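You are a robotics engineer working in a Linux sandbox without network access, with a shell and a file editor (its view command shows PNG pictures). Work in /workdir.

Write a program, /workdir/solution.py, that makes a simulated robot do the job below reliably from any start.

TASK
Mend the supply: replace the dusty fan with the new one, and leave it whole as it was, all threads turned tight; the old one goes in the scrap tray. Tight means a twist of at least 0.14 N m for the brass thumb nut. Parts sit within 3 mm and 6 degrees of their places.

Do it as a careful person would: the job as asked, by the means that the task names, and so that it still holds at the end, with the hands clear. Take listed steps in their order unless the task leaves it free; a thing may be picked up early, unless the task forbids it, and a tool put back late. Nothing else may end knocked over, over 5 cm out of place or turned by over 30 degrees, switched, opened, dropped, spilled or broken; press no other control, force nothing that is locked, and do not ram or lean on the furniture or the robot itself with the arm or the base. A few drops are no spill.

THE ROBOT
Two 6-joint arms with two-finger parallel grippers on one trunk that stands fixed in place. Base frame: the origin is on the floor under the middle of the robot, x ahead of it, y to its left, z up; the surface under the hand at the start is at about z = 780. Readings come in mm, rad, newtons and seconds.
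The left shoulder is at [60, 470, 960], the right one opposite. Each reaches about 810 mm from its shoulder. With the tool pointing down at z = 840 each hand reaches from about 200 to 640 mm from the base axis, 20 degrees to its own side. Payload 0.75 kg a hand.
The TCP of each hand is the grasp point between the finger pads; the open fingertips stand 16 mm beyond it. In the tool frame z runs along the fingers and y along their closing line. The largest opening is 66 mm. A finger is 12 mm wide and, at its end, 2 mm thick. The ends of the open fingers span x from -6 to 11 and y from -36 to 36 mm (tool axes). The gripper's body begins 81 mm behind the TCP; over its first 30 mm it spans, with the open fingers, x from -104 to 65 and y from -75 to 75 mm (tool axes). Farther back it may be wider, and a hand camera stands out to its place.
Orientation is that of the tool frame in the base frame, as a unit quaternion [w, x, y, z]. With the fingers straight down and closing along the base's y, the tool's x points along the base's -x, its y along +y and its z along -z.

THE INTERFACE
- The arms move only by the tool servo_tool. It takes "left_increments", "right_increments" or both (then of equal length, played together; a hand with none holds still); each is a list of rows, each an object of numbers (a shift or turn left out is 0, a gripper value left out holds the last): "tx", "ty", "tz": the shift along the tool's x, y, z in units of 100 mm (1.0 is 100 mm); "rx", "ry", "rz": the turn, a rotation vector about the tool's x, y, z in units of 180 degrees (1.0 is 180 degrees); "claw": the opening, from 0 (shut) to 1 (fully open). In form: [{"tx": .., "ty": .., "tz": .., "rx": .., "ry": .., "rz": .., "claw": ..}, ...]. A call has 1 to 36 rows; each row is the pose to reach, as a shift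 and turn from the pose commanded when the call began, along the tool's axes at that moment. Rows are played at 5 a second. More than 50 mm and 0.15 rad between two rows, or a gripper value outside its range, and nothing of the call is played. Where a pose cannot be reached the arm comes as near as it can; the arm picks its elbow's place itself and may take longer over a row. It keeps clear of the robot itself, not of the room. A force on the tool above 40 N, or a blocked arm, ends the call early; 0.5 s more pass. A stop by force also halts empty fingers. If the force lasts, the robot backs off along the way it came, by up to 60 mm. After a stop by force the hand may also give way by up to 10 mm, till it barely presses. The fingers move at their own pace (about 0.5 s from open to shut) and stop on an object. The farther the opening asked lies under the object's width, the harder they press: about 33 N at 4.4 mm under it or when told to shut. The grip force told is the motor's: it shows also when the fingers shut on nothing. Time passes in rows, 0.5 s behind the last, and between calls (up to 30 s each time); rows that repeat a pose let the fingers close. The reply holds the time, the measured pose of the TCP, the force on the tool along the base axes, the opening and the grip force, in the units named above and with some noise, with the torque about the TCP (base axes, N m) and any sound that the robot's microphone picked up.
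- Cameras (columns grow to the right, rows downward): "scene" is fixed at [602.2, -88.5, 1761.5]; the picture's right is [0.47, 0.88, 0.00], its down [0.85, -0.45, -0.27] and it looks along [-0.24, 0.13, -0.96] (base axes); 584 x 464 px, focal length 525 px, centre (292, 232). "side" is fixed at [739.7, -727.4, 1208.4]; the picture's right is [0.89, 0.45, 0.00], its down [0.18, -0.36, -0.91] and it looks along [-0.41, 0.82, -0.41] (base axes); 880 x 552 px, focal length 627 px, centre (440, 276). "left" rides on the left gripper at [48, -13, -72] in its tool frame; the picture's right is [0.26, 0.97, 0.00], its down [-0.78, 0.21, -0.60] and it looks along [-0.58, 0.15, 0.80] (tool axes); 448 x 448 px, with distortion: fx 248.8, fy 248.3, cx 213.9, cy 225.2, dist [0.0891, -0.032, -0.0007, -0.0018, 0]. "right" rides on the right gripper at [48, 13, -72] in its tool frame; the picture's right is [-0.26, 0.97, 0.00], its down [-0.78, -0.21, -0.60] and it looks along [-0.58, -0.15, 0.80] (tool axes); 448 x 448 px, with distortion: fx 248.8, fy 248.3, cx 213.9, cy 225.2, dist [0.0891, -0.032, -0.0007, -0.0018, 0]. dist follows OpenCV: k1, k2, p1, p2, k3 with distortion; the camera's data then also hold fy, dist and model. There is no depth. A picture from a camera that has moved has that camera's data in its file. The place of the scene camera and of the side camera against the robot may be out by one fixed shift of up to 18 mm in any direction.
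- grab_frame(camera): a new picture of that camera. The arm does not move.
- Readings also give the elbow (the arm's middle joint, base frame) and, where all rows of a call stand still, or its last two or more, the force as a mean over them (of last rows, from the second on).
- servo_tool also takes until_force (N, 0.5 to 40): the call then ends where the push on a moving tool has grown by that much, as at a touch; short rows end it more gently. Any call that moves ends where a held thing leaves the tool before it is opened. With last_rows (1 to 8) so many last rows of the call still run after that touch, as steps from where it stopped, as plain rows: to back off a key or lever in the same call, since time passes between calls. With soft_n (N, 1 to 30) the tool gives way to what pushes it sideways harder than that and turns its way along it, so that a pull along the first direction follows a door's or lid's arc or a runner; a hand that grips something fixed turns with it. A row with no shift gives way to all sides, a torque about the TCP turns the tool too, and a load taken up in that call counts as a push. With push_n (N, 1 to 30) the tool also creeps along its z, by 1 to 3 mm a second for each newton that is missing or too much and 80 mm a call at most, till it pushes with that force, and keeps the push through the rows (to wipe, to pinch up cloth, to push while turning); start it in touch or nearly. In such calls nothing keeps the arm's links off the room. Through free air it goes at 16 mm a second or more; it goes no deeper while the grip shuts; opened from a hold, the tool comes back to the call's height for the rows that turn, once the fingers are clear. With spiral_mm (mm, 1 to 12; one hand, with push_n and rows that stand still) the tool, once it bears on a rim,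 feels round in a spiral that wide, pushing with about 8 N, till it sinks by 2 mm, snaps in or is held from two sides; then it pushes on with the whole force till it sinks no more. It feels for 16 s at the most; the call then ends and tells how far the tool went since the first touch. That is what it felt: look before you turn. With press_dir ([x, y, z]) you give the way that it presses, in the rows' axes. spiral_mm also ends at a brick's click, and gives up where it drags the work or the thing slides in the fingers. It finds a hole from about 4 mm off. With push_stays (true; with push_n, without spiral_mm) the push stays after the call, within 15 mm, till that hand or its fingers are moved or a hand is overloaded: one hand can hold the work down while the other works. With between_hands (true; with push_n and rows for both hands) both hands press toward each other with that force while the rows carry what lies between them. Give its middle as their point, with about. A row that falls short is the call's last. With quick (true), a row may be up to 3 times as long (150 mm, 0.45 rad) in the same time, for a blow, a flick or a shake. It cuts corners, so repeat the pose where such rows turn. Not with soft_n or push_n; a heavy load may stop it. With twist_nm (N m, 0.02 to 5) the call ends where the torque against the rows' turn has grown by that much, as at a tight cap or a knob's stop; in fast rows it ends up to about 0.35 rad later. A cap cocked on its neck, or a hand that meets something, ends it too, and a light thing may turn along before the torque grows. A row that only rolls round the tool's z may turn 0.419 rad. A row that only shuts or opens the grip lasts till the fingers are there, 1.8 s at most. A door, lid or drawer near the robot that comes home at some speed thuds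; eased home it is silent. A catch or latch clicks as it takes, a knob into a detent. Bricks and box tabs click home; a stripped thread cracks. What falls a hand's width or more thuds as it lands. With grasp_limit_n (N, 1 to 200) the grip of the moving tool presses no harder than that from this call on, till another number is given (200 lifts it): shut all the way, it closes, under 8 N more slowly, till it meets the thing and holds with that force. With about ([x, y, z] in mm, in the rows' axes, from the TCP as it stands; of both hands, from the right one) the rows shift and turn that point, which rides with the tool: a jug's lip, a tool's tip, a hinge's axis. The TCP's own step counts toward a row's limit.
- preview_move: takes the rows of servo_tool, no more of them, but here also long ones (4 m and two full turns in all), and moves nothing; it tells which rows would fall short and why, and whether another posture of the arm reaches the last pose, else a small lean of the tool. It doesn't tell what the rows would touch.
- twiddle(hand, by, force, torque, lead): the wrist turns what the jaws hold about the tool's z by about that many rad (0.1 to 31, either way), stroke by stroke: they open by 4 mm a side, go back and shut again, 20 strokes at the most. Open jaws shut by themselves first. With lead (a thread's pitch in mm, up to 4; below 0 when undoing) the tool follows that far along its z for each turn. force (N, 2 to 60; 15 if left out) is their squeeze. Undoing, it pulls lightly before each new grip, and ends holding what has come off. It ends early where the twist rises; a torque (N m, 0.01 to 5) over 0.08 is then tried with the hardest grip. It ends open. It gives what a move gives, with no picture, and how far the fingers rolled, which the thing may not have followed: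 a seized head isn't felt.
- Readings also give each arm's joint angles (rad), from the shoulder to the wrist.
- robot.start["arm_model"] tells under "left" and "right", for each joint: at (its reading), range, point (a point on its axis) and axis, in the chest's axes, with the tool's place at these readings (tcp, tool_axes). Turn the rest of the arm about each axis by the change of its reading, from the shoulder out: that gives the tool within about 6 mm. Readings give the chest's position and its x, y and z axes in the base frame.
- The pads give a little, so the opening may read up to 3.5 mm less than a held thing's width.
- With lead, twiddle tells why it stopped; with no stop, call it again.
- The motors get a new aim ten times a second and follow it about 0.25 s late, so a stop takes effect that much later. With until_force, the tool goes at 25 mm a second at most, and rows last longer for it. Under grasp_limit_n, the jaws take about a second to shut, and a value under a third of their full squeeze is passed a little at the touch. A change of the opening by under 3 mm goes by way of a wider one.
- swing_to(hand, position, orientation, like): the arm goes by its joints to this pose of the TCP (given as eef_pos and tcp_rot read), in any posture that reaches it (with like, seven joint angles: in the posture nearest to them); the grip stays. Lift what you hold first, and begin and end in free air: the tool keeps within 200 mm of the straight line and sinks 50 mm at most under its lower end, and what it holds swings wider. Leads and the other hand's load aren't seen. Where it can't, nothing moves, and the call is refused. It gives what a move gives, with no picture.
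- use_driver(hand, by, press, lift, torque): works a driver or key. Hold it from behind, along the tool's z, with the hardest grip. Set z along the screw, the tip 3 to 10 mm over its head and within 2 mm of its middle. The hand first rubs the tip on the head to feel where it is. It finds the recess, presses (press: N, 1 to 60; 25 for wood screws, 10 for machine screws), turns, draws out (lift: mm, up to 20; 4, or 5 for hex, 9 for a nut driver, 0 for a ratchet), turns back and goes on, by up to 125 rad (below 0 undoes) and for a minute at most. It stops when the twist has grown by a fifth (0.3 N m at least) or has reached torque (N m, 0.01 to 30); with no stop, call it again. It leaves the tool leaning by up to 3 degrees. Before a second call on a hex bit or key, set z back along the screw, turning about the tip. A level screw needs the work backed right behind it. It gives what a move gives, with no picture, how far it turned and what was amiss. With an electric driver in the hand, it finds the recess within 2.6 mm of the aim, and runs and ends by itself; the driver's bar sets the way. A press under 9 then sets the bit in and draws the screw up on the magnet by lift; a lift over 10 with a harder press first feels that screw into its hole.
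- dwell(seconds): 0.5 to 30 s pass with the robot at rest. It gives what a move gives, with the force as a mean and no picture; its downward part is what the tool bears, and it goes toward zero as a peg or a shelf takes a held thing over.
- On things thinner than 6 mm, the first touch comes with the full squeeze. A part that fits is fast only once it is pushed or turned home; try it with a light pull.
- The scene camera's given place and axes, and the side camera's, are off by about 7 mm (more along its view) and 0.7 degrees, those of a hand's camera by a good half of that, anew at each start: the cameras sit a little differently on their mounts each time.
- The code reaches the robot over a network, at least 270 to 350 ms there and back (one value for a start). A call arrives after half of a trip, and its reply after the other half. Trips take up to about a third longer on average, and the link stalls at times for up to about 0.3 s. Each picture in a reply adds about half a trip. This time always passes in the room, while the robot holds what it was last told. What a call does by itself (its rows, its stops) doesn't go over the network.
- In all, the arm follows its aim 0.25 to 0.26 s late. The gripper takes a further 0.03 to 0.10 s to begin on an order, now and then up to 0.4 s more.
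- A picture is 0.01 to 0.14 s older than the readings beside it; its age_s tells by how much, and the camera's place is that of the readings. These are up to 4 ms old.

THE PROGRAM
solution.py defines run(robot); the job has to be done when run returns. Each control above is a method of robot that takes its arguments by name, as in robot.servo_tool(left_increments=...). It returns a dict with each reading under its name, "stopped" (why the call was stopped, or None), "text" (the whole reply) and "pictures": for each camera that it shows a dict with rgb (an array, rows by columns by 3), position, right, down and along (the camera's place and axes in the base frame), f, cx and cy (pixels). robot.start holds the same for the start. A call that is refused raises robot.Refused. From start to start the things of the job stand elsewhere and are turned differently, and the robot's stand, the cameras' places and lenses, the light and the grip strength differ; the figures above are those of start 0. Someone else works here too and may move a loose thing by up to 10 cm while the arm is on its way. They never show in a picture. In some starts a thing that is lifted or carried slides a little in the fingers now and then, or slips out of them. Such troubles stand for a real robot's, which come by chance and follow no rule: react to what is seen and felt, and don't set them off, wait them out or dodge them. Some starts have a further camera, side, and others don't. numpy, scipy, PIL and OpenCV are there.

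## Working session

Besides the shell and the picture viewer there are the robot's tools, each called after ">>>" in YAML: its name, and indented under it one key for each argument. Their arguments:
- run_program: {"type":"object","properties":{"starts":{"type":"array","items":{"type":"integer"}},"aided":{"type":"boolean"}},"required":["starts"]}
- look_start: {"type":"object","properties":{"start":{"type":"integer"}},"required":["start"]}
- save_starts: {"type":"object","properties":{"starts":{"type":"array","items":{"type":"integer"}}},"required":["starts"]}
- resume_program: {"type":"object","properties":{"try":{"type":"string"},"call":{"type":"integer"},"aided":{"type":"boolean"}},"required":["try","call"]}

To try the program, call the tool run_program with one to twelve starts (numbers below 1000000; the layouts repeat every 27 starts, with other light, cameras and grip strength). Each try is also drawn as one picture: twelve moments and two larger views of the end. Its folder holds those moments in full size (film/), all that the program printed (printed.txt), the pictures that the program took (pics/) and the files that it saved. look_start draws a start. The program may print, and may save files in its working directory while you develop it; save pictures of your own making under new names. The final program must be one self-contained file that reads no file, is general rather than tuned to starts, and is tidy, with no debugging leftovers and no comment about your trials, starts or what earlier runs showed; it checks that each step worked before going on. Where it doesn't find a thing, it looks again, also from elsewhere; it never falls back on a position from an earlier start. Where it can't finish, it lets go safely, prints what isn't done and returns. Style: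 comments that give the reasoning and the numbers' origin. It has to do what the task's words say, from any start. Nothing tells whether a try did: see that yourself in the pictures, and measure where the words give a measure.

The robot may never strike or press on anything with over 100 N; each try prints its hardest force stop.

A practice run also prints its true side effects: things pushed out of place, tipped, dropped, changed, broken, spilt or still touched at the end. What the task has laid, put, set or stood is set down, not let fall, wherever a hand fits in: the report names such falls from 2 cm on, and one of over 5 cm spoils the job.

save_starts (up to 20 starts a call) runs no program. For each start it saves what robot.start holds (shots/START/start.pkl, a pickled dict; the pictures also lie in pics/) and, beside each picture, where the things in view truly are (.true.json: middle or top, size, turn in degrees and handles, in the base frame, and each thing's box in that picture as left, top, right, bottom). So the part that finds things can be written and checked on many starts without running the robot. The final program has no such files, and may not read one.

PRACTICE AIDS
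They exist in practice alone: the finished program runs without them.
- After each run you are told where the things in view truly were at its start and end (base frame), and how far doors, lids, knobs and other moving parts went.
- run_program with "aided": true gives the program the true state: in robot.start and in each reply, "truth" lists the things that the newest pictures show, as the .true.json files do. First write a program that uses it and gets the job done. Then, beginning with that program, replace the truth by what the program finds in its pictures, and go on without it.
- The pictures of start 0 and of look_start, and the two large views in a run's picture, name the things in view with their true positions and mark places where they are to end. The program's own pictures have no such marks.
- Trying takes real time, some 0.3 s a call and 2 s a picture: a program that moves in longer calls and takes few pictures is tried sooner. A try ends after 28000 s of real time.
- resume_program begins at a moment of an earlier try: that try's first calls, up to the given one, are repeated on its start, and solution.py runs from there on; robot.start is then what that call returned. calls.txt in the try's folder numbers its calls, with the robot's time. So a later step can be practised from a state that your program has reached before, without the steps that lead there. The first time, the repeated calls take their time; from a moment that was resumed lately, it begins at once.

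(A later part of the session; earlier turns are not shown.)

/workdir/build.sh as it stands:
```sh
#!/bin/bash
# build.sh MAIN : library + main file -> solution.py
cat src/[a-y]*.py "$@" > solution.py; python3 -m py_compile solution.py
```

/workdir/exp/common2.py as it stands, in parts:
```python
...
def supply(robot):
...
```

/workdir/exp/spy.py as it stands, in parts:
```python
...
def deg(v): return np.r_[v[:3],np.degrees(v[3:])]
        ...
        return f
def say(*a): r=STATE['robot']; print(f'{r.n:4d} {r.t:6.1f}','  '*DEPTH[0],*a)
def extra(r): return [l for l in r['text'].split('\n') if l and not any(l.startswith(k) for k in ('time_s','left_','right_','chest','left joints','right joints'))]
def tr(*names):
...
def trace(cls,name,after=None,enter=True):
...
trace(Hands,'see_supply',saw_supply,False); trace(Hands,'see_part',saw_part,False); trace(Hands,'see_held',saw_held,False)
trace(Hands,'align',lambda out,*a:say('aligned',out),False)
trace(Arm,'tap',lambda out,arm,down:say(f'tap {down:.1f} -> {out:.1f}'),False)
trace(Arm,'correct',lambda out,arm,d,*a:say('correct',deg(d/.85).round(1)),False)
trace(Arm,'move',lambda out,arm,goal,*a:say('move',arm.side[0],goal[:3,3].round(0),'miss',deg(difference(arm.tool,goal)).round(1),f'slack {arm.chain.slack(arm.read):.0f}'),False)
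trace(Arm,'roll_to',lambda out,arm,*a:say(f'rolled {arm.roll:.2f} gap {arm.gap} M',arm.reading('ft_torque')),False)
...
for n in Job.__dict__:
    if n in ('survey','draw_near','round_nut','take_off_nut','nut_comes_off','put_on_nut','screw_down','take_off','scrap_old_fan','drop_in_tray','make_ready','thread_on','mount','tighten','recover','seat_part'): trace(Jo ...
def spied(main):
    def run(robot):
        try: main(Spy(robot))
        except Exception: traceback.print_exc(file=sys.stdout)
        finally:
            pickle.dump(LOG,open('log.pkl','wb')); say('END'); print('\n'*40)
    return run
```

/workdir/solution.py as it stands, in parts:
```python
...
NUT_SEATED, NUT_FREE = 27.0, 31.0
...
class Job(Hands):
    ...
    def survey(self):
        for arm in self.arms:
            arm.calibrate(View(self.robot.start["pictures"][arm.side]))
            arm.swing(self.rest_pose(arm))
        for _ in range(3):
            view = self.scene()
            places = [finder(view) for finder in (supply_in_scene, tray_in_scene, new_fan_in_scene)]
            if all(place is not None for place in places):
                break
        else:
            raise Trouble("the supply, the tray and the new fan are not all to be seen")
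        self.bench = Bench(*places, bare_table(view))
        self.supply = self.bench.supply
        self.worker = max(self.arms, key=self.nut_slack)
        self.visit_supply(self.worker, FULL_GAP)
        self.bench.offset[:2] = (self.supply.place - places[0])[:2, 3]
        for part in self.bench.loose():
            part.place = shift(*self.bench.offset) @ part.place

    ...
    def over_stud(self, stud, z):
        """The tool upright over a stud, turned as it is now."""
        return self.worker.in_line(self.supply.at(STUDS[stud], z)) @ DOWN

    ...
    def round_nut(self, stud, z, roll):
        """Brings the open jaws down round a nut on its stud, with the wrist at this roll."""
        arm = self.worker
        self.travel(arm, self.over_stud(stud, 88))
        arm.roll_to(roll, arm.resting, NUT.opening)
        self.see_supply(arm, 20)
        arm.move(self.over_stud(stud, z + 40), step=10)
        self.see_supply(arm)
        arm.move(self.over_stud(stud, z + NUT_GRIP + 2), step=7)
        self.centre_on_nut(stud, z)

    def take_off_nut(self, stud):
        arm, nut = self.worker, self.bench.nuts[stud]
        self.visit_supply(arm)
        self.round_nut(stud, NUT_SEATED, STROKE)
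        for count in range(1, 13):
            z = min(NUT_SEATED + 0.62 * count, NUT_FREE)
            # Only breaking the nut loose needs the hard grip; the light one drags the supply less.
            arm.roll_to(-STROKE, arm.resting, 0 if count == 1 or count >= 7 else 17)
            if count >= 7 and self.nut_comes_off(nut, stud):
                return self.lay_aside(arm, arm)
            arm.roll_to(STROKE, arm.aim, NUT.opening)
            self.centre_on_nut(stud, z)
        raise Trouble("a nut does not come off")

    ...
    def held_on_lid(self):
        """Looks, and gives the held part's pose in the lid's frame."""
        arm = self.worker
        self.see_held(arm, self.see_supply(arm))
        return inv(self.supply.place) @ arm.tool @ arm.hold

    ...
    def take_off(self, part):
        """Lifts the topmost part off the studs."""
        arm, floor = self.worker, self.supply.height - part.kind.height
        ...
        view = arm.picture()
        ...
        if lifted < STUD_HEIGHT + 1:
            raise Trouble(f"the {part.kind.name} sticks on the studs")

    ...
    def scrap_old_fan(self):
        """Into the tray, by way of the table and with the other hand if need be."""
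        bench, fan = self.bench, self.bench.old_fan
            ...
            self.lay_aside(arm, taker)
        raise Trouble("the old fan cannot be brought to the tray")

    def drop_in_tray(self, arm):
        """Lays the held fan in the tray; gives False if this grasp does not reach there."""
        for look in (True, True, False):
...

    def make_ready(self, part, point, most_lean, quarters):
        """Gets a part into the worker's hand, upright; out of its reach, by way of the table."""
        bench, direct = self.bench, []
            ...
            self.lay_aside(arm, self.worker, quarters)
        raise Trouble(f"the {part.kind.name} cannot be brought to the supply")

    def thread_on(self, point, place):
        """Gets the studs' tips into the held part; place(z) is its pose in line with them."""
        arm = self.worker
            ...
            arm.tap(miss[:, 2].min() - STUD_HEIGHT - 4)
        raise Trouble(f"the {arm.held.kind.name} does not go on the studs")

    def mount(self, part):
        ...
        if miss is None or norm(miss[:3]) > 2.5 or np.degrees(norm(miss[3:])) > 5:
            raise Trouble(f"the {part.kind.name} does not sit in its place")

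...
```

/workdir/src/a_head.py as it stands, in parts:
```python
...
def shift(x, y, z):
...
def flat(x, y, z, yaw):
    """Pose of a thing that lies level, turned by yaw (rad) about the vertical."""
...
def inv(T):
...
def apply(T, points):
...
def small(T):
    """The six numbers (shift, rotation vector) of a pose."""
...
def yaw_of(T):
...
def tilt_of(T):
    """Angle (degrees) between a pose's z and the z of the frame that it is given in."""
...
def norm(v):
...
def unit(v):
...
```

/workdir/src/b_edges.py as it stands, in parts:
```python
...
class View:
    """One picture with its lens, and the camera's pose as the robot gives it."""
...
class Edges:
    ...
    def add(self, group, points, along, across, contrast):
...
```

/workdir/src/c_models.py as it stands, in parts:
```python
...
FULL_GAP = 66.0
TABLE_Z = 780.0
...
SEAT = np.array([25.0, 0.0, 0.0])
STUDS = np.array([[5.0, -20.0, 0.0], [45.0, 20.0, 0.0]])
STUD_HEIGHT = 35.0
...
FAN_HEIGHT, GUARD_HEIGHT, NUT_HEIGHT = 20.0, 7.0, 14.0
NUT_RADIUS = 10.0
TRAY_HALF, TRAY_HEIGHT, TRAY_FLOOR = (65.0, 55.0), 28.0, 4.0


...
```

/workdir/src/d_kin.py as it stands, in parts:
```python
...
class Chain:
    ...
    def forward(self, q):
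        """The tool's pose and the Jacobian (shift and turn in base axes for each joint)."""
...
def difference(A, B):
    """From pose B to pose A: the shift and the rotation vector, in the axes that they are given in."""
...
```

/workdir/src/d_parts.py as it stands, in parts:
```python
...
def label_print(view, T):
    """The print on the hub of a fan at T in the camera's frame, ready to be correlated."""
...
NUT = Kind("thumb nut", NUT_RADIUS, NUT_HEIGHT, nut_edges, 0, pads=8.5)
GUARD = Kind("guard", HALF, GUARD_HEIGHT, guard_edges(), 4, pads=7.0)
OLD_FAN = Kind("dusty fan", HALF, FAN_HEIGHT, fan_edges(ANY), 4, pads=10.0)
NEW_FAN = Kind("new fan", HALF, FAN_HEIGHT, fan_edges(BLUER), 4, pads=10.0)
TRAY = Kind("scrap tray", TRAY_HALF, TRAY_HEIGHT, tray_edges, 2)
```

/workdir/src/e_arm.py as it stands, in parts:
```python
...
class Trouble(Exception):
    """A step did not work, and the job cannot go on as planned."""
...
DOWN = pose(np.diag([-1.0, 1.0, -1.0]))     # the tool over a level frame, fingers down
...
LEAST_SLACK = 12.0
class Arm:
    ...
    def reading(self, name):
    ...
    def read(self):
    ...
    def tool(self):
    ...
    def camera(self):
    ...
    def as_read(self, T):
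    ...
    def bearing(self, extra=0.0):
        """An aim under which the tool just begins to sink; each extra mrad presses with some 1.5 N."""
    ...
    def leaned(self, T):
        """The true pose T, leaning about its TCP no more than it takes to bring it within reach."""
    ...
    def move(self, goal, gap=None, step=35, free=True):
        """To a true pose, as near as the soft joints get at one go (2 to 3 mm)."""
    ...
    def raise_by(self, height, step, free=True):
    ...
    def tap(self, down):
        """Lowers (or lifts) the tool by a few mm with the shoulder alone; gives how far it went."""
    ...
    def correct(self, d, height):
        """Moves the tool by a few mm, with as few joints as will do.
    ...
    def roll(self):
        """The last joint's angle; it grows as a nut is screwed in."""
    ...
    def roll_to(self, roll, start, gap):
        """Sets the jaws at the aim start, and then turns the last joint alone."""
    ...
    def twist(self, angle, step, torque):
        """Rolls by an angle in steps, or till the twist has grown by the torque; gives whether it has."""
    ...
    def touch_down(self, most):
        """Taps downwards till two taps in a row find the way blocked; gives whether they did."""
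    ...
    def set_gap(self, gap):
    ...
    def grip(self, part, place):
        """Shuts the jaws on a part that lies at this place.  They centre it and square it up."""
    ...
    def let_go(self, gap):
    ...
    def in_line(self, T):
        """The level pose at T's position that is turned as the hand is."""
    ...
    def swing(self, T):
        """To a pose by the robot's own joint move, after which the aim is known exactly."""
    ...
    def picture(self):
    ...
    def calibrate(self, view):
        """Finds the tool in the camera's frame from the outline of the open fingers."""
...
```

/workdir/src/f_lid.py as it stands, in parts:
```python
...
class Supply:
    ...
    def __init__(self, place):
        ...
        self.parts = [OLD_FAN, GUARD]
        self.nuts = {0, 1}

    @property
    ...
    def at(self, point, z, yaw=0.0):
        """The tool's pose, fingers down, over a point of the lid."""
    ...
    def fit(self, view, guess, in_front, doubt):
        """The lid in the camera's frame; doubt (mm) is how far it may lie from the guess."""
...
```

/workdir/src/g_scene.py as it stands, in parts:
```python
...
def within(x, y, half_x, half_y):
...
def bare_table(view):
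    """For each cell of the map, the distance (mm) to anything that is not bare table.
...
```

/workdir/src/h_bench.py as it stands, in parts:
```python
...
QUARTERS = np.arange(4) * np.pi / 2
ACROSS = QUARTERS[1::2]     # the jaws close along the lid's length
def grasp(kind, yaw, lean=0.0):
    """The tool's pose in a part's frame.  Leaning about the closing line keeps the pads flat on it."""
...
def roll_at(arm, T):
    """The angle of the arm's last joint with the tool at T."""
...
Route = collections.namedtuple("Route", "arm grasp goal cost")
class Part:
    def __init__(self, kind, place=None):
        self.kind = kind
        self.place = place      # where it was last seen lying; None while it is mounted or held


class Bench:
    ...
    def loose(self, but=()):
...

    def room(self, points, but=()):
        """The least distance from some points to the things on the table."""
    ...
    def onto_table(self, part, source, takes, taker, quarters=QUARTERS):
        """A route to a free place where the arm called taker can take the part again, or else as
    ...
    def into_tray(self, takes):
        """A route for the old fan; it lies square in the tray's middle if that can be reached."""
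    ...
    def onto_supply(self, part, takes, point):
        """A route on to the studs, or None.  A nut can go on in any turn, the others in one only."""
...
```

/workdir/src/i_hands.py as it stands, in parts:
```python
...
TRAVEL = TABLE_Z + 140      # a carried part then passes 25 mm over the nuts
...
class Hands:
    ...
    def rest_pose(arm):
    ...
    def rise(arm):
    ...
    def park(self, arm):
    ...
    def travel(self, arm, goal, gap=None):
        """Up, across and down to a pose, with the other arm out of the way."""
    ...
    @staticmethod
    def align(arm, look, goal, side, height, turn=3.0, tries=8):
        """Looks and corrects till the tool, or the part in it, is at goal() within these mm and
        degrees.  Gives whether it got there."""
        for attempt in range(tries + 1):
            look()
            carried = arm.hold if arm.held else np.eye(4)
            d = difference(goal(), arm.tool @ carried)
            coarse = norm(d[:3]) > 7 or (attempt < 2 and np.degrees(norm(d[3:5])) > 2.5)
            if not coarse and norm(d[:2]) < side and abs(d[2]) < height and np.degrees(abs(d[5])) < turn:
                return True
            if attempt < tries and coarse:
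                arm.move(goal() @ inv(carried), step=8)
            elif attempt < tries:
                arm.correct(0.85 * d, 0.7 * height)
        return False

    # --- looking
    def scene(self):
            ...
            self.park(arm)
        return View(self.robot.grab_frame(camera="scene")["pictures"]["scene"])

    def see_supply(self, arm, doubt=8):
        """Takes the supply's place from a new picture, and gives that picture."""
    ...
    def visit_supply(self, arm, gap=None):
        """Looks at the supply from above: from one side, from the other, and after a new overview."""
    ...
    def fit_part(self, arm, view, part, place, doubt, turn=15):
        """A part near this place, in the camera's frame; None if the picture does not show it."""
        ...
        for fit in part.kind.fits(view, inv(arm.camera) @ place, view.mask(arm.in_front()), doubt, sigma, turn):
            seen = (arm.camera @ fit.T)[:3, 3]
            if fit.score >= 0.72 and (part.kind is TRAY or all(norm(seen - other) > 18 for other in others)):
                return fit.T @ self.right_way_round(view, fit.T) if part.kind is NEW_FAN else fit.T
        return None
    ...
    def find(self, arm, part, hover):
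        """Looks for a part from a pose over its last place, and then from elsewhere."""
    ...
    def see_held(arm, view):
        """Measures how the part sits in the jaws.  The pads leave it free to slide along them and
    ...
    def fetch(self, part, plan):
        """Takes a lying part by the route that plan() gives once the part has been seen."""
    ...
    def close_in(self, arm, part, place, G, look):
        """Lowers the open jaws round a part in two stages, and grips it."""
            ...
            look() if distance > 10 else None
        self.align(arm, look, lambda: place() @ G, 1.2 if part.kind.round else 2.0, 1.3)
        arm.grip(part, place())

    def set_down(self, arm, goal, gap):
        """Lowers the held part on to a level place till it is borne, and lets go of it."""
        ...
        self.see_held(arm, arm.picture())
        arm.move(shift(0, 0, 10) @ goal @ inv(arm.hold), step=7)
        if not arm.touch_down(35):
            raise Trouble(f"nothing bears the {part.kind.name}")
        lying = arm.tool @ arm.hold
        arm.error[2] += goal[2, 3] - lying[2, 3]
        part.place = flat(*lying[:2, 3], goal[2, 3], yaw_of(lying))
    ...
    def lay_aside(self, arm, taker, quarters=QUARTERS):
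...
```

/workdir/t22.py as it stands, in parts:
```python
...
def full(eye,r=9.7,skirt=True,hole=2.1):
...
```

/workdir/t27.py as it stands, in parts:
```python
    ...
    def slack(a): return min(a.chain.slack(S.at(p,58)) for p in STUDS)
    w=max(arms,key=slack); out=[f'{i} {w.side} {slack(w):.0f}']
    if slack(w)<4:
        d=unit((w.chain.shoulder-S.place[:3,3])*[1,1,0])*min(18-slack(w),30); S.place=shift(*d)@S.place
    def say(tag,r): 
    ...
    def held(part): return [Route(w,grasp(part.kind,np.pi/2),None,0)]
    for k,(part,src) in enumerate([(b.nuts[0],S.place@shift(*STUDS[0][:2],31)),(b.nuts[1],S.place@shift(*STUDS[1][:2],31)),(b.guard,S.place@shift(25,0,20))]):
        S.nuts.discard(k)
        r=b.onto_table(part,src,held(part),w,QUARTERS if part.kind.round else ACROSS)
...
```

```bash
cd /workdir && python - <<'EOF'
p='src/f_lid.py'; s=open(p).read()
s=s.replace("        self.nuts = {0, 1}\n","        self.nuts = {0: NUT_SEATED, 1: NUT_SEATED}      # for each stud that has one, its height over the lid\n")
open(p,'w').write(s)
p='src/c_models.py'; s=open(p).read()
s=s.replace("NUT_RADIUS = 10.0\n","NUT_RADIUS = 10.0\nNUT_SEATED, NUT_FREE = 27.0, 31.0\n")
open(p,'w').write(s)
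p='src/h_bench.py'; s=open(p).read()
s=s.replace('''    def room(self, points''','''    def in_tray(self, part):
        if part.place is None:
            return False
        x, y, z = (inv(self.tray.place) @ part.place)[:3, 3]
        return within(x, y, *(TRAY.half - 20)) and z < 15

    def room(self, points''')
s=s.replace('''        self.place = place      # where it was last seen lying; None while it is mounted or held
''','''        self.place = place      # where it was last seen lying; None while it is mounted or held
''')
open(p,'w').write(s)

p='src/i_hands.py'; s=open(p).read()
s=s.replace('''    def align(arm, look, goal, side, height, turn=3.0, tries=8):
        """Looks and corrects till the tool, or the part in it, is at goal() within these mm and
        degrees.  Gives whether it got there."""
        for attempt in range(tries + 1):
            look()
            carried = arm.hold if arm.held else np.eye(4)
            d = difference(goal(), arm.tool @ carried)
            coarse = norm(d[:3]) > 7 or (attempt < 2 and np.degrees(norm(d[3:5])) > 2.5)
            if not coarse and norm(d[:2]) < side and abs(d[2]) < height and np.degrees(abs(d[5])) < turn:
                return True
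            if attempt < tries and coarse:
                arm.move(goal() @ inv(carried), step=8)
            elif attempt < tries:
                arm.correct(0.85 * d, 0.7 * height)
        return False
''','''    def align(arm, look, goal, side, height, turn=3.0, tries=10):
        """Looks and corrects till the tool, or the part in it, is at goal() within these mm and
        degrees.  The bounds widen with each try, up to twice as much."""
        for attempt in range(tries + 1):
            look()
            carried = arm.hold if arm.held else np.eye(4)
            target = arm.leaned(goal() @ inv(carried))
            d = difference(target @ carried, arm.tool @ carried)
            miss = max(norm(d[:2]) / side, abs(d[2]) / height, np.degrees(abs(d[5])) / turn)
            if norm(d[:3]) > 7 or np.degrees(norm(d[3:5])) > 2.5 + 0.5 * attempt:
                arm.move(target, step=8)
            elif miss < 1 + (attempt / tries) ** 2:
                return
            else:
                arm.correct(0.85 * d, 0.7 * height)
        raise Trouble(f"the {arm.side} hand does not settle in its place")
''')
s=s.replace('''            seen = (arm.camera @ fit.T)[:3, 3]
            if fit.score >= 0.72 and (part.kind is TRAY or all(norm(seen - other) > 18 for other in others)):
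''','''            seen = arm.camera @ fit.T
            if (fit.score >= 0.72 and abs(seen[2, 3] - place[2, 3]) < 16 and tilt_of(seen) < 9
                    and (part.kind is TRAY or all(norm(seen[:3, 3] - other) > 18 for other in others))):
''')
s=s.replace('''        self.align(arm, look, lambda: place() @ G, 1.2 if part.kind.round else 2.0, 1.3)
''','''        self.align(arm, look, lambda: place() @ G, 1.2 if part.kind.round else 1.8, 1.5)
''')
s=s.replace('''        arm.move(shift(0, 0, 10) @ goal @ inv(arm.hold), step=7)
        if not arm.touch_down(35):
            raise Trouble(f"nothing bears the {part.kind.name}")
        lying = arm.tool @ arm.hold
''','''        arm.move(shift(0, 0, 14) @ goal @ inv(arm.hold), step=7, free=False)
        borne = arm.touch_down(35)
        lying = arm.tool @ arm.hold
        if not borne or lying[2, 3] > goal[2, 3] + 12:
            raise Trouble(f"the place for the {part.kind.name} is not as it seemed")
''')
open(p,'w').write(s)
EOF
cat > src/j_job.py <<'EOF'

# ---------------------------------------------------------------------------------------------
# The job
# ---------------------------------------------------------------------------------------------

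STROKE = 2.8            # a stroke rolls the wrist from minus to plus this, of its 3.05 rad
PITCH = 0.7             # of the M4 studs
STROKE_RISE = PITCH * STROKE / np.pi
NUT_GRIP = 19.5         # the TCP over a nut's underside
LIGHT_GRIP = 17.0
TIGHT = 0.22


class Job(Hands):
    def __init__(self, robot):
        super().__init__(robot)
        self.worker = None      # the arm that works at the supply
        self.home = None        # where the supply stood at first
        self.tight = set()

    # --- getting ready

    def survey(self):
        for arm in self.arms:
            arm.calibrate(View(self.robot.start["pictures"][arm.side]))
            self.rise(arm)
            arm.swing(self.rest_pose(arm))
        view = self.scene()
        places = [finder(view) for finder in (supply_in_scene, tray_in_scene, new_fan_in_scene)]
        if any(place is None for place in places):
            raise Trouble("the supply, the tray and the new fan are not all to be seen")
        self.bench = Bench(*places, bare_table(view))
        self.supply = self.bench.supply
        self.worker = max(self.arms, key=lambda arm: min(self.slack_at(arm, stud) for stud in (0, 1)))
        self.visit_supply(self.worker, FULL_GAP)
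        self.bench.offset[:2] = (self.supply.place - places[0])[:2, 3]
        for part in self.bench.loose():
            part.place = shift(*self.bench.offset) @ part.place
        self.home = self.supply.place

    def slack_at(self, arm, stud):
        return arm.chain.slack(arm.as_read(self.supply.at(STUDS[stud], 58)))

    def studs(self):
        """The stud that is farther from the worker, and the nearer one."""
        return sorted((0, 1), key=lambda stud: self.slack_at(self.worker, stud))

    def slide(self, way):
        """Slides the supply by its nearer nut.  The jaws close along the way, so that the supply
        cannot tip between them."""
        arm, stud = self.worker, self.studs()[1]
        grips = [flat(*self.over_stud(stud, 58)[:3, 3], np.arctan2(way[1], way[0]) + turn) @ DOWN for turn in ACROSS]
        self.round_nut(stud, min((roll_at(arm, T) for T in grips), key=abs) * arm.roll_sign)
        arm.set_gap(0)
        arm.move(shift(*way) @ arm.tool, step=3, free=False)
        arm.let_go(NUT.opening)
        self.supply.place = shift(*way) @ self.supply.place
        self.see_supply(arm, 30)
        self.centre_on_nut(stud)

    def draw_near(self):
        """Brings the supply so near that the hand can stand upright over both nuts."""
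        for _ in range(4):
            far, near = self.studs()
            short = LEAST_SLACK + 6 - self.slack_at(self.worker, far)
            if short > 0 and near in self.supply.nuts:
                way = (self.worker.chain.shoulder - apply(self.supply.place, STUDS[far])) * [1, 1, 0]
                self.slide(unit(way) * min(short + 8, 40))

    def push_back(self):
        """The supply has to end within 50 mm of where it stood."""
        for _ in range(4):
            way = (self.home - self.supply.place)[:3, 3]
            if norm(way) > 30:
                self.slide(unit(way) * min(norm(way) - 12, 40))

    # --- nuts

    def over_stud(self, stud, z):
        """The tool upright over a stud, turned as it is now."""
        return self.worker.in_line(self.supply.at(STUDS[stud], z)) @ DOWN

    def grip_height(self, stud):
        return min(self.supply.nuts[stud], NUT_FREE) + NUT_GRIP

    def centre_on_nut(self, stud):
        arm = self.worker
        self.align(arm, lambda: self.see_supply(arm), lambda: self.over_stud(stud, self.grip_height(stud)), 1.3, 2.0)

    def round_nut(self, stud, roll):
        """Brings the open jaws down round a nut on its stud, with the wrist at this roll."""
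        arm = self.worker
        self.travel(arm, self.over_stud(stud, 90))
        arm.roll_to(roll, arm.resting, NUT.opening)
        self.see_supply(arm, 20)
        arm.move(self.over_stud(stud, self.grip_height(stud) + 24), step=10)
        self.see_supply(arm)
        arm.move(self.over_stud(stud, self.grip_height(stud) + 2), step=7)
        self.centre_on_nut(stud)

    def new_grip(self, stud, roll):
        """Opens the jaws round a nut and turns them back for the next stroke."""
        self.worker.roll_to(roll, self.worker.resting, NUT.opening)
        self.centre_on_nut(stud)

    def nut_height(self, stud):
        """How high a nut stands over the lid by a new picture; None if it is not on this stud."""
        arm = self.worker
        view = self.see_supply(arm)
        guess = self.supply.place @ shift(*STUDS[stud][:2], min(self.supply.nuts.get(stud, NUT_FREE), NUT_FREE))
        T = self.fit_part(arm, view, Part(NUT), guess, 4)
        seen = None if T is None else (inv(self.supply.place) @ arm.camera @ T)[:3, 3] - STUDS[stud]
        return seen[2] if T is not None and norm(seen[:2]) < 2.5 else None

    def take_off_nut(self, stud):
        arm, nuts = self.worker, self.supply.nuts
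        self.draw_near()
        self.round_nut(stud, STROKE)
        for _ in range(12):
            # Only breaking the nut loose and lifting it need the hard grip.
            seated, free = nuts[stud] == NUT_SEATED, nuts[stud] + STROKE_RISE > NUT_FREE + 0.2
            arm.roll_to(-STROKE, arm.resting, 0 if seated or free else LIGHT_GRIP)
            nuts[stud] += STROKE_RISE
            if free and self.nut_comes_off(stud):
                return self.lay_aside(arm, arm)
            self.new_grip(stud, STROKE)
            self.nut_height(stud)
        raise Trouble("a nut does not come off")

    def nut_comes_off(self, stud):
        """Tries the nut with a light pull."""
        arm = self.worker
        nut = next(nut for nut in self.bench.nuts if nut.place is None)
        self.see_supply(arm)
        arm.grip(nut, self.supply.place @ shift(*STUDS[stud][:2], NUT_FREE))
        start, height = arm.read, self.supply.nuts.pop(stud)
        arm.raise_by(10, step=2.5, free=False)
        if self.held_on_lid()[2, 3] > NUT_FREE + 3.5:
            return True
        self.supply.nuts[stud] = height
        arm.tap(arm.read[2, 3] - start[2, 3])
        arm.let_go(NUT.opening)
        return False

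    def put_on_nut(self, stud):
        """Starts a nut on its stud and runs it down till it is a stroke or less from the guard."""
        arm, nuts = self.worker, self.supply.nuts
        self.draw_near()
        nut = min((nut for nut in self.bench.nuts if nut.place is not None),
                  key=lambda nut: norm(nut.place[:3, 3] - self.supply.place[:3, 3]))
        self.make_ready(nut, STUDS[stud], 0, QUARTERS)
        self.visit_supply(arm)
        self.travel(arm, self.over_stud(stud, 90))
        arm.roll_to(-STROKE, arm.resting, None)
        self.thread_on(STUDS[stud], lambda z: arm.in_line(self.supply.at(STUDS[stud], z)))
        arm.roll_to(STROKE, arm.bearing(0.002), None)
        arm.held, nuts[stud] = None, NUT_FREE - STROKE_RISE
        while nuts[stud] > NUT_SEATED + STROKE_RISE + 0.1:
            self.new_grip(stud, -STROKE)
            self.nut_height(stud)
            arm.roll_to(STROKE, arm.bearing(), LIGHT_GRIP)
            nuts[stud] -= STROKE_RISE
        arm.let_go(NUT.opening)

    def tighten(self, stud):
        """Turns a nut till it meets the guard, backs off, and comes up to the torque slowly.

        That the twist rises at the same place twice shows that it is the nut's, not the wrist's."""
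        arm = self.worker
        self.push_back() if self.tight else self.draw_near()
        self.round_nut(stud, -STROKE)
        for _ in range(10):
            if arm.twist(STROKE - arm.roll, 0.17, 0.12):
                self.new_grip(stud, 0.0)
                arm.roll_to(-0.9, arm.resting, 0)
                if arm.twist(1.75, 0.05, TIGHT) and arm.roll > -0.25:
                    break
            self.new_grip(stud, -STROKE)
        else:
            raise Trouble("a nut does not get tight")
        arm.let_go(NUT.opening)
        self.supply.nuts[stud] = NUT_SEATED
        self.nut_height(stud)
        self.tight.add(stud)

    # --- fans and guard

    def held_on_lid(self):
        """Looks, and gives the held part's pose in the lid's frame."""
        arm = self.worker
        self.see_held(arm, self.see_supply(arm))
        return inv(self.supply.place) @ arm.tool @ arm.hold

    def seat(self, z):
        return self.supply.place @ shift(SEAT[0], SEAT[1], z)

    def take_off(self, part):
        """Lifts the topmost part off the studs."""
        arm, floor = self.worker, self.supply.height - part.kind.height
        self.visit_supply(arm, FULL_GAP)
        G = min((grasp(part.kind, yaw) for yaw in ACROSS), key=lambda G: abs(roll_at(arm, self.seat(floor) @ G)))
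        self.close_in(arm, part, lambda: self.seat(floor), G, lambda: self.see_supply(arm))
        self.supply.parts.pop()
        view = arm.picture()
        self.see_held(arm, view)
        if part.kind is OLD_FAN and self.label is None:
            self.label = label_print(view, arm.mount @ arm.hold)
        for z in np.linspace(floor, STUD_HEIGHT + 8, 3 if part.kind is GUARD else 4)[1:]:
            arm.move(self.seat(z) @ inv(arm.hold), step=3, free=False)
            lifted = self.held_on_lid()[2, 3]
        if lifted < STUD_HEIGHT + 1:
            raise Trouble(f"the {part.kind.name} sticks on the studs")

    def take_off_guard(self):
        self.take_off(self.bench.guard)
        self.lay_aside(self.worker, self.worker, ACROSS)

    def scrap_old_fan(self):
        """Into the tray, by way of the table and with the other hand if need be."""
        bench, fan = self.bench, self.bench.old_fan
        arm = self.worker
        if OLD_FAN in self.supply.parts:
            self.take_off(fan)
        for _ in range(5):
            taker = max(self.arms, key=lambda a: a.chain.slack(bench.tray.place @ DOWN))
            if fan.place is not None:
                def plan():
                    takes = list(bench.takes(fan, fan.place, self.arms, 40))
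                    return bench.into_tray(takes) or bench.onto_table(fan, fan.place, takes, taker)
                arm = self.fetch(fan, plan).arm
            if self.drop_in_tray(arm):
                return
            self.lay_aside(arm, taker)
        raise Trouble("the old fan cannot be brought to the tray")

    def drop_in_tray(self, arm):
        """Lays the held fan in the tray; gives False if this grasp does not reach there."""
        for look in (True, True, False):
            route = self.bench.into_tray([Route(arm, inv(arm.hold), None, 0)])
            if route is None:
                return False
            if look:
                self.find(arm, self.bench.tray, shift(0, 0, 95) @ route.goal @ route.grasp)
        self.set_down(arm, route.goal, 59)
        return True

    def make_ready(self, part, point, most_lean, quarters):
        """Gets a part into the worker's hand, upright; out of its reach, by way of the table."""
        bench, direct = self.bench, []

        def plan():
            direct[:] = [bench.onto_supply(part, bench.takes(part, part.place, [self.worker], most_lean, quarters), point)]
            return direct[0] or bench.onto_table(part, part.place, bench.takes(part, part.place, self.arms, 40),
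                                                 self.worker, quarters)
        for _ in range(5):
            arm = self.fetch(part, plan).arm
            if direct[0]:
                return
            self.lay_aside(arm, self.worker, quarters)
        raise Trouble(f"the {part.kind.name} cannot be brought to the supply")

    def thread_on(self, point, place):
        """Gets the studs' tips into the held part; place(z) is its pose in line with them."""
        arm = self.worker
        holes = np.zeros((1, 3)) if arm.held.kind.round else STUDS - SEAT
        self.travel(arm, place(STUD_HEIGHT + 22) @ inv(arm.hold))
        self.held_on_lid()
        arm.move(place(STUD_HEIGHT + 6) @ inv(arm.hold), step=7)
        for offset in [(0, 0, 0)] * 2 + [(np.cos(a), np.sin(a), 0) for a in np.arange(6) * 2.1 * np.pi / 3]:
            def goal():
                # The shoulder, which does the lowering, also draws the tool in a little.
                slope = arm.chain.forward(arm.joints)[1][:3, 1]
                over = max((arm.tool @ arm.hold - place(STUD_HEIGHT))[2, 3], 0)
                return shift(*(offset + over * slope / slope[2] * [1, 1, 0])) @ place(STUD_HEIGHT + 3)
            self.align(arm, self.held_on_lid, goal, 0.55, 1.6, 1.0, tries=14)
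            for _ in range(2):
                arm.tap((arm.tool @ arm.hold - place(NUT_FREE))[2, 3])
                miss = apply(self.held_on_lid(), holes) - holes - point
                if miss[:, 2].max() < STUD_HEIGHT - 2:
                    break
            if miss[:, 2].max() < STUD_HEIGHT - 2 and np.linalg.norm(miss[:, :2], axis=1).max() < 1.8:
                return
            arm.tap(miss[:, 2].min() - STUD_HEIGHT - 4)
        raise Trouble(f"the {arm.held.kind.name} does not go on the studs")

    def mount(self, part):
        arm, floor = self.worker, self.supply.height
        self.make_ready(part, SEAT, 8, ACROSS)
        self.travel(arm, self.seat(75) @ inv(arm.hold))
        self.see_held(arm, self.see_supply(arm, 45))
        self.thread_on(SEAT, self.seat)
        for z in np.linspace(NUT_FREE, floor + 4, 4 if part.kind is NEW_FAN else 2)[1:]:
            arm.move(self.seat(z) @ inv(arm.hold), step=3, free=False)
            self.held_on_lid()
        arm.touch_down(15)
        if self.held_on_lid()[2, 3] > floor + 3:
            raise Trouble(f"the {part.kind.name} jams on the studs")
        arm.let_go(FULL_GAP)
        self.supply.parts.append(part.kind)
        arm.raise_by(28, step=8)
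        if not self.sits(part, floor, self.see_supply(arm)) and not self.sits(part, floor, self.visit_supply(arm)):
            self.take_off(part)
            raise Trouble(f"the {part.kind.name} does not sit in its place")

    def sits(self, part, floor, view):
        """Does the worker's picture show the part on the studs, at this height?"""
        T = self.fit_part(self.worker, view, part, self.seat(floor), 8)
        miss = None if T is None else small(inv(self.seat(floor)) @ self.worker.camera @ T)
        return T is not None and norm(miss[:2]) < 2 and abs(miss[2]) < 3 and np.degrees(norm(miss[3:])) < 5

    # --- the order of the steps, and what to do when one fails

    def to_do(self):
        """What is left to do, in its order: for each step its name, its method and what that takes."""
        if self.home is None:
            return [("find the supply and mend it", self.survey)]
        bench, parts, nuts = self.bench, self.supply.parts, self.supply.nuts
        far, near = self.studs()
        old = OLD_FAN in parts
        steps = [(old and far in nuts, "take off the far nut", self.take_off_nut, far),
                 (old and near in nuts, "take off the near nut", self.take_off_nut, near),
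                 (old and GUARD in parts, "take off the guard", self.take_off_guard),
                 (not bench.in_tray(bench.old_fan), "scrap the old fan", self.scrap_old_fan),
                 (NEW_FAN not in parts, "mount the new fan", self.mount, bench.new_fan),
                 (old or GUARD not in parts, "mount the guard", self.mount, bench.guard),
                 (old or near not in nuts, "put on the near nut", self.put_on_nut, near),
                 (old or far not in nuts, "put on the far nut", self.put_on_nut, far),
                 (far not in self.tight, "tighten the far nut", self.tighten, far),
                 (near not in self.tight, "tighten the near nut", self.tighten, near)]
        return [step[1:] for step in steps if step[0]]

    def clear_hands(self):
        """After a failed step: both hands end empty and up, and every part's place is known."""
        for arm in self.arms:
            try:
                if arm.held:
                    arm.raise_by(max(TRAVEL - arm.tool[2, 3], 0), step=5, free=False)
                    self.lay_aside(arm, self.worker)
            except Slipped:
                self.after_slip(arm)
            if arm.gap < NUT.opening - 3:
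                arm.let_go(NUT.opening)
            self.rise(arm)

    def after_slip(self, arm):
        """Finds where a part has come to lie that left the jaws."""
        part, last = arm.held, arm.tool @ arm.hold
        part.place = flat(*last[:2, 3], TABLE_Z, yaw_of(last))
        arm.let_go(FULL_GAP)
        self.find(arm, part, flat(*last[:2, 3], TRAVEL + 10, yaw_of(arm.in_line(last))) @ DOWN)

    def mend(self):
        failures = collections.Counter()
        while self.to_do() and max(failures.values(), default=0) < 5:
            name, step, *arguments = self.to_do()[0]
            try:
                self.clear_hands() if failures else None
                step(*arguments)
            except Trouble as trouble:
                print(f"Trouble at '{name}': {trouble}.")
                failures[name] += 1
        for arm in self.arms:
            self.park(arm)
        left = [step[0] for step in self.to_do()]
        print("Not done: " + ", ".join(left) + "." if left else "The supply is mended.")
EOF
cat > src/z_run.py <<'EOF'


def run(robot):
    Job(robot).mend()
EOF
python - <<'EOF'
p='/workdir/exp/spy.py'; s=open(p).read()
s=s.replace("def say(*a): r=STATE['robot']; print(f'{r.n:4d} {r.t:6.1f}','  '*DEPTH[0],*a)",
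"TRACE=open('trace.txt','w')\ndef say(*a): r=STATE['robot']; print(f'{r.n:4d} {r.t:6.1f}','  '*DEPTH[0],*a,file=TRACE,flush=True)")
s=s.replace("trace(Hands,'align',lambda out,*a:say('aligned',out),False)","trace(Hands,'align',lambda out,*a:say('aligned'),False)\ntrace(Job,'nut_height',lambda out,*a:say('nut height',None if out is None else round(out,2),a[0].supply.nuts,f\"{STATE['part'].score:.2f}\",tr('nut','supply')),False)\ntrace(Job,'sits',lambda out,job,part,floor,view:say('sits',out,f\"{STATE['part'].score:.2f}\",deg(small(inv(job.seat(floor))@job.worker.camera@STATE['part'].T))),False)\ntrace(Arm,'twist',lambda out,arm,*a:say('twist',a,out,f'roll {arm.roll:.2f} gap {arm.gap} M',arm.reading('ft_torque')),False)")
s=s.replace("""f'slack {arm.chain.slack(arm.read):.0f}'),False)""","""f'slack {arm.chain.slack(arm.read):.0f} lead',(arm.lead[:,1]*1000).round().astype(int)),False)""")
s=s.replace("'tighten','recover','seat_part'","'tighten','clear_hands','after_slip','slide'")
s=s.replace("except Exception: traceback.print_exc(file=sys.stdout)","except Exception: traceback.print_exc(file=sys.stdout); traceback.print_exc(file=TRACE)")
s=s.replace("; print('\\n'*40)","")
open(p,'w').write(s)
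EOF
echo 'run=spied(lambda robot: Job(robot).mend())' > exp/full.py
sed -i 's/S.nuts.discard(k)/S.nuts.pop(k,None)/; s/if slack(w)<4:/if slack(w)<18:/; s/min(18-slack(w),30)/min(26-slack(w),40)/' t27.py
python t27.py 2>&1 | cut -c1-230
```

```text
0 right 75 nut:r0>[250, -144] nut:r0>[310, -194] ard:r0>[470, -114] TRAY:r0>[492, -252] new:l0>[280, 36]  SEAT:r0>[351, -72] [True, True, True] 1.5
1 right -0 nut:r0>[509, -146] nut:r0>[549, -216] ard:r0>[519, -306] TRAY:r0>[369, -222] new:l0>[329, 14]  SEAT:r0>[428, -68] [True, True, True] 1.6
2 left 53 nut:l0>[331, 165] nut:l0>[351, 245] ard:l0>[461, 295] old:l0>[361, -5] TRAY:r16>[507, -25] new:l24>[361, 5]  SEAT:l0>[433, 121] [True, True, True] 1.6
3 left -10 nut:l0>[386, 188] nut:l0>[446, 248] ard:l0>[546, 268] old:l0>[376, -12] TRAY:r0>[544, -154] new:l32>[606, 368]  SEAT:l0>[449, 88] [True, True, True] 1.7
4 right 38 nut:r0>[334, -148] nut:r0>[434, -158] ard:r0>[504, -218] old:r0>[424, -308] TRAY:r24>[569, -55] new:l12>[314, 52]  SEAT:r0>[382, -39] [True, True, True] 1.7
5 right -2 nut:r0>[328, -140] nut:r0>[328, -220] ard:r0>[318, -70] TRAY:r0>[488, -216] new:l0>[338, 10]  SEAT:r0>[433, -59] [True, True, True] 1.4
6 left 47 nut:l0>[336, 230] nut:l0>[376, 310] ard:l0>[456, 370] old:l0>[326, -40] TRAY:r4>[541, -140] SEAT:l0>[391, 71] [True, True, True] 1.6
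7 left 7 nut:l0>[310, 135] nut:l0>[440, 235] ard:l0>[320, 225] old:l0>[300, -15] TRAY:r0>[515, -147] new:l32>[300, -15]  SEAT:l0>[418, 69] [True, True, True] 1.6
8 right 27 nut:r0>[361, -162] nut:r0>[361, -242] ard:r0>[391, -342] TRAY:r0>[504, -255] new:l0>[371, -12]  SEAT:r0>[467, -93] [True, True, True] 1.4
9 left 55 nut:l0>[312, 142] nut:l0>[542, 222] ard:l0>[322, 242] old:l0>[362, -18] TRAY:r0>[405, -165] new:r24>[332, -8]  SEAT:l0>[417, 108] [True, True, True] 1.5
10 right 47 nut:r0>[499, -138] nut:r0>[549, -208] ard:r0>[529, -298] TRAY:r0>[375, -220] new:l0>[269, 52]  SEAT:r0>[337, -25] [True, True, True] 1.6
11 right 61 nut:r0>[246, -132] nut:r0>[526, -172] ard:r0>[566, -252] TRAY:r0>[376, -247] new:l16>[266, 38]  SEAT:r0>[407, -87] [True, True, True] 1.3
12 left 27 nut:l0>[352, 153] nut:l0>[272, 133] ard:l0>[402, 233] old:l0>[292, 3] TRAY:r0>[425, -257] new:r0>[302, -27]  SEAT:l0>[420, 65] [True, True, True] 2.0
13 right 93 nut:r0>[284, -186] nut:r0>[374, -186] ard:r0>[454, -236] old:r0>[404, -126] TRAY:r8>[516, -75] new:l0>[274, 54]  SEAT:r0>[317, -68] [True, True, True] 1.7
14 right 8 nut:r0>[284, -130] nut:r0>[504, -140] ard:r0>[554, -220] TRAY:r0>[390, -239] new:l0>[294, -40]  SEAT:r0>[420, -47] [True, True, True] 1.6
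15 right 29 nut:r0>[502, -148] nut:r0>[272, -138] ard:r0>[402, -408] TRAY:r0>[355, -258] new:l0>[272, 42]  SEAT:r0>[406, -61] [True, True, True] 1.6
16 left 44 nut:l0>[424, 176] nut:l0>[304, 136] ard:l0>[514, 206] old:l0>[294, 6] TRAY:r0>[494, -187] new:r28>[304, -24]  SEAT:l0>[416, 64] [True, True, True] 1.7
17 right 37 nut:r0>[346, -135] nut:r0>[556, -225] ard:r0>[556, -335] TRAY:r0>[429, -316] new:l8>[386, -25]  SEAT:r0>[480, -137] [True, True, True] 1.2
18 right 106 nut:r0>[507, -218] nut:r0>[567, -268] ard:r0>[217, -138] TRAY:r0>[393, -346] new:r16>[407, -38]  SEAT:r0>[400, -167] [True, True, True] 1.3
19 right 51 nut:r0>[358, -177] nut:r0>[528, -217] ard:r0>[408, -267] old:r0>[518, -317] TRAY:r40>[655, -82] new:l0>[358, 3]  SEAT:r0>[454, -128] [True, True, True] 2.3
20 right 53 nut:r0>[285, -140] nut:r0>[365, -160] ard:r0>[435, -220] old:r0>[415, -60] TRAY:r36>[511, 58] SEAT:r8>[322, -24] [True, True, True] 1.3
21 left 33 nut:l0>[327, 138] nut:l0>[347, 218] ard:l0>[267, 188] old:l0>[297, -42] TRAY:r0>[421, -167] SEAT:l0>[393, 49] [True, True, True] 1.6
22 right 68 nut:r0>[279, -152] nut:r0>[379, -162] ard:r0>[479, -182] old:r0>[319, -232] TRAY:r20>[497, -9] new:l8>[269, 88]  SEAT:r8>[354, -47] [True, True, True] 1.5
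23 right 12 nut:r0>[281, -127] nut:r0>[291, -207] ard:r0>[371, -317] TRAY:r0>[436, -190] new:l0>[271, 43]  SEAT:r0>[375, -33] [True, True, True] 1.7
24 right 116 nut:r0>[352, -166] nut:r0>[422, -326] ard:r0>[512, -356] old:r0>[372, -66] TRAY:r8>[612, -225] new:l32>[402, -36]  SEAT:r0>[450, -211] [True, True, True] 2.0
25 left 15 nut:l0>[426, 195] nut:l0>[356, 155] ard:l0>[476, 275] old:l0>[266, 45] TRAY:r0>[357, -90] new:l20>[586, 295]  SEAT:l0>[454, 85] [True, True, True] 1.7
26 left 13 nut:l0>[320, 131] nut:l0>[240, 131] ard:l0>[300, 221] old:l0>[340, -29] TRAY:r0>[482, -126] SEAT:l8>[432, 81] [True, True, True] 1.5
```

```bash
cd /workdir && ./build.sh exp/spy.py exp/full.py && python -c "
import ast;ast.parse(open('solution.py').read())" && python -m pyflakes solution.py 2>/dev/null | head
```

```text
(no output)
```

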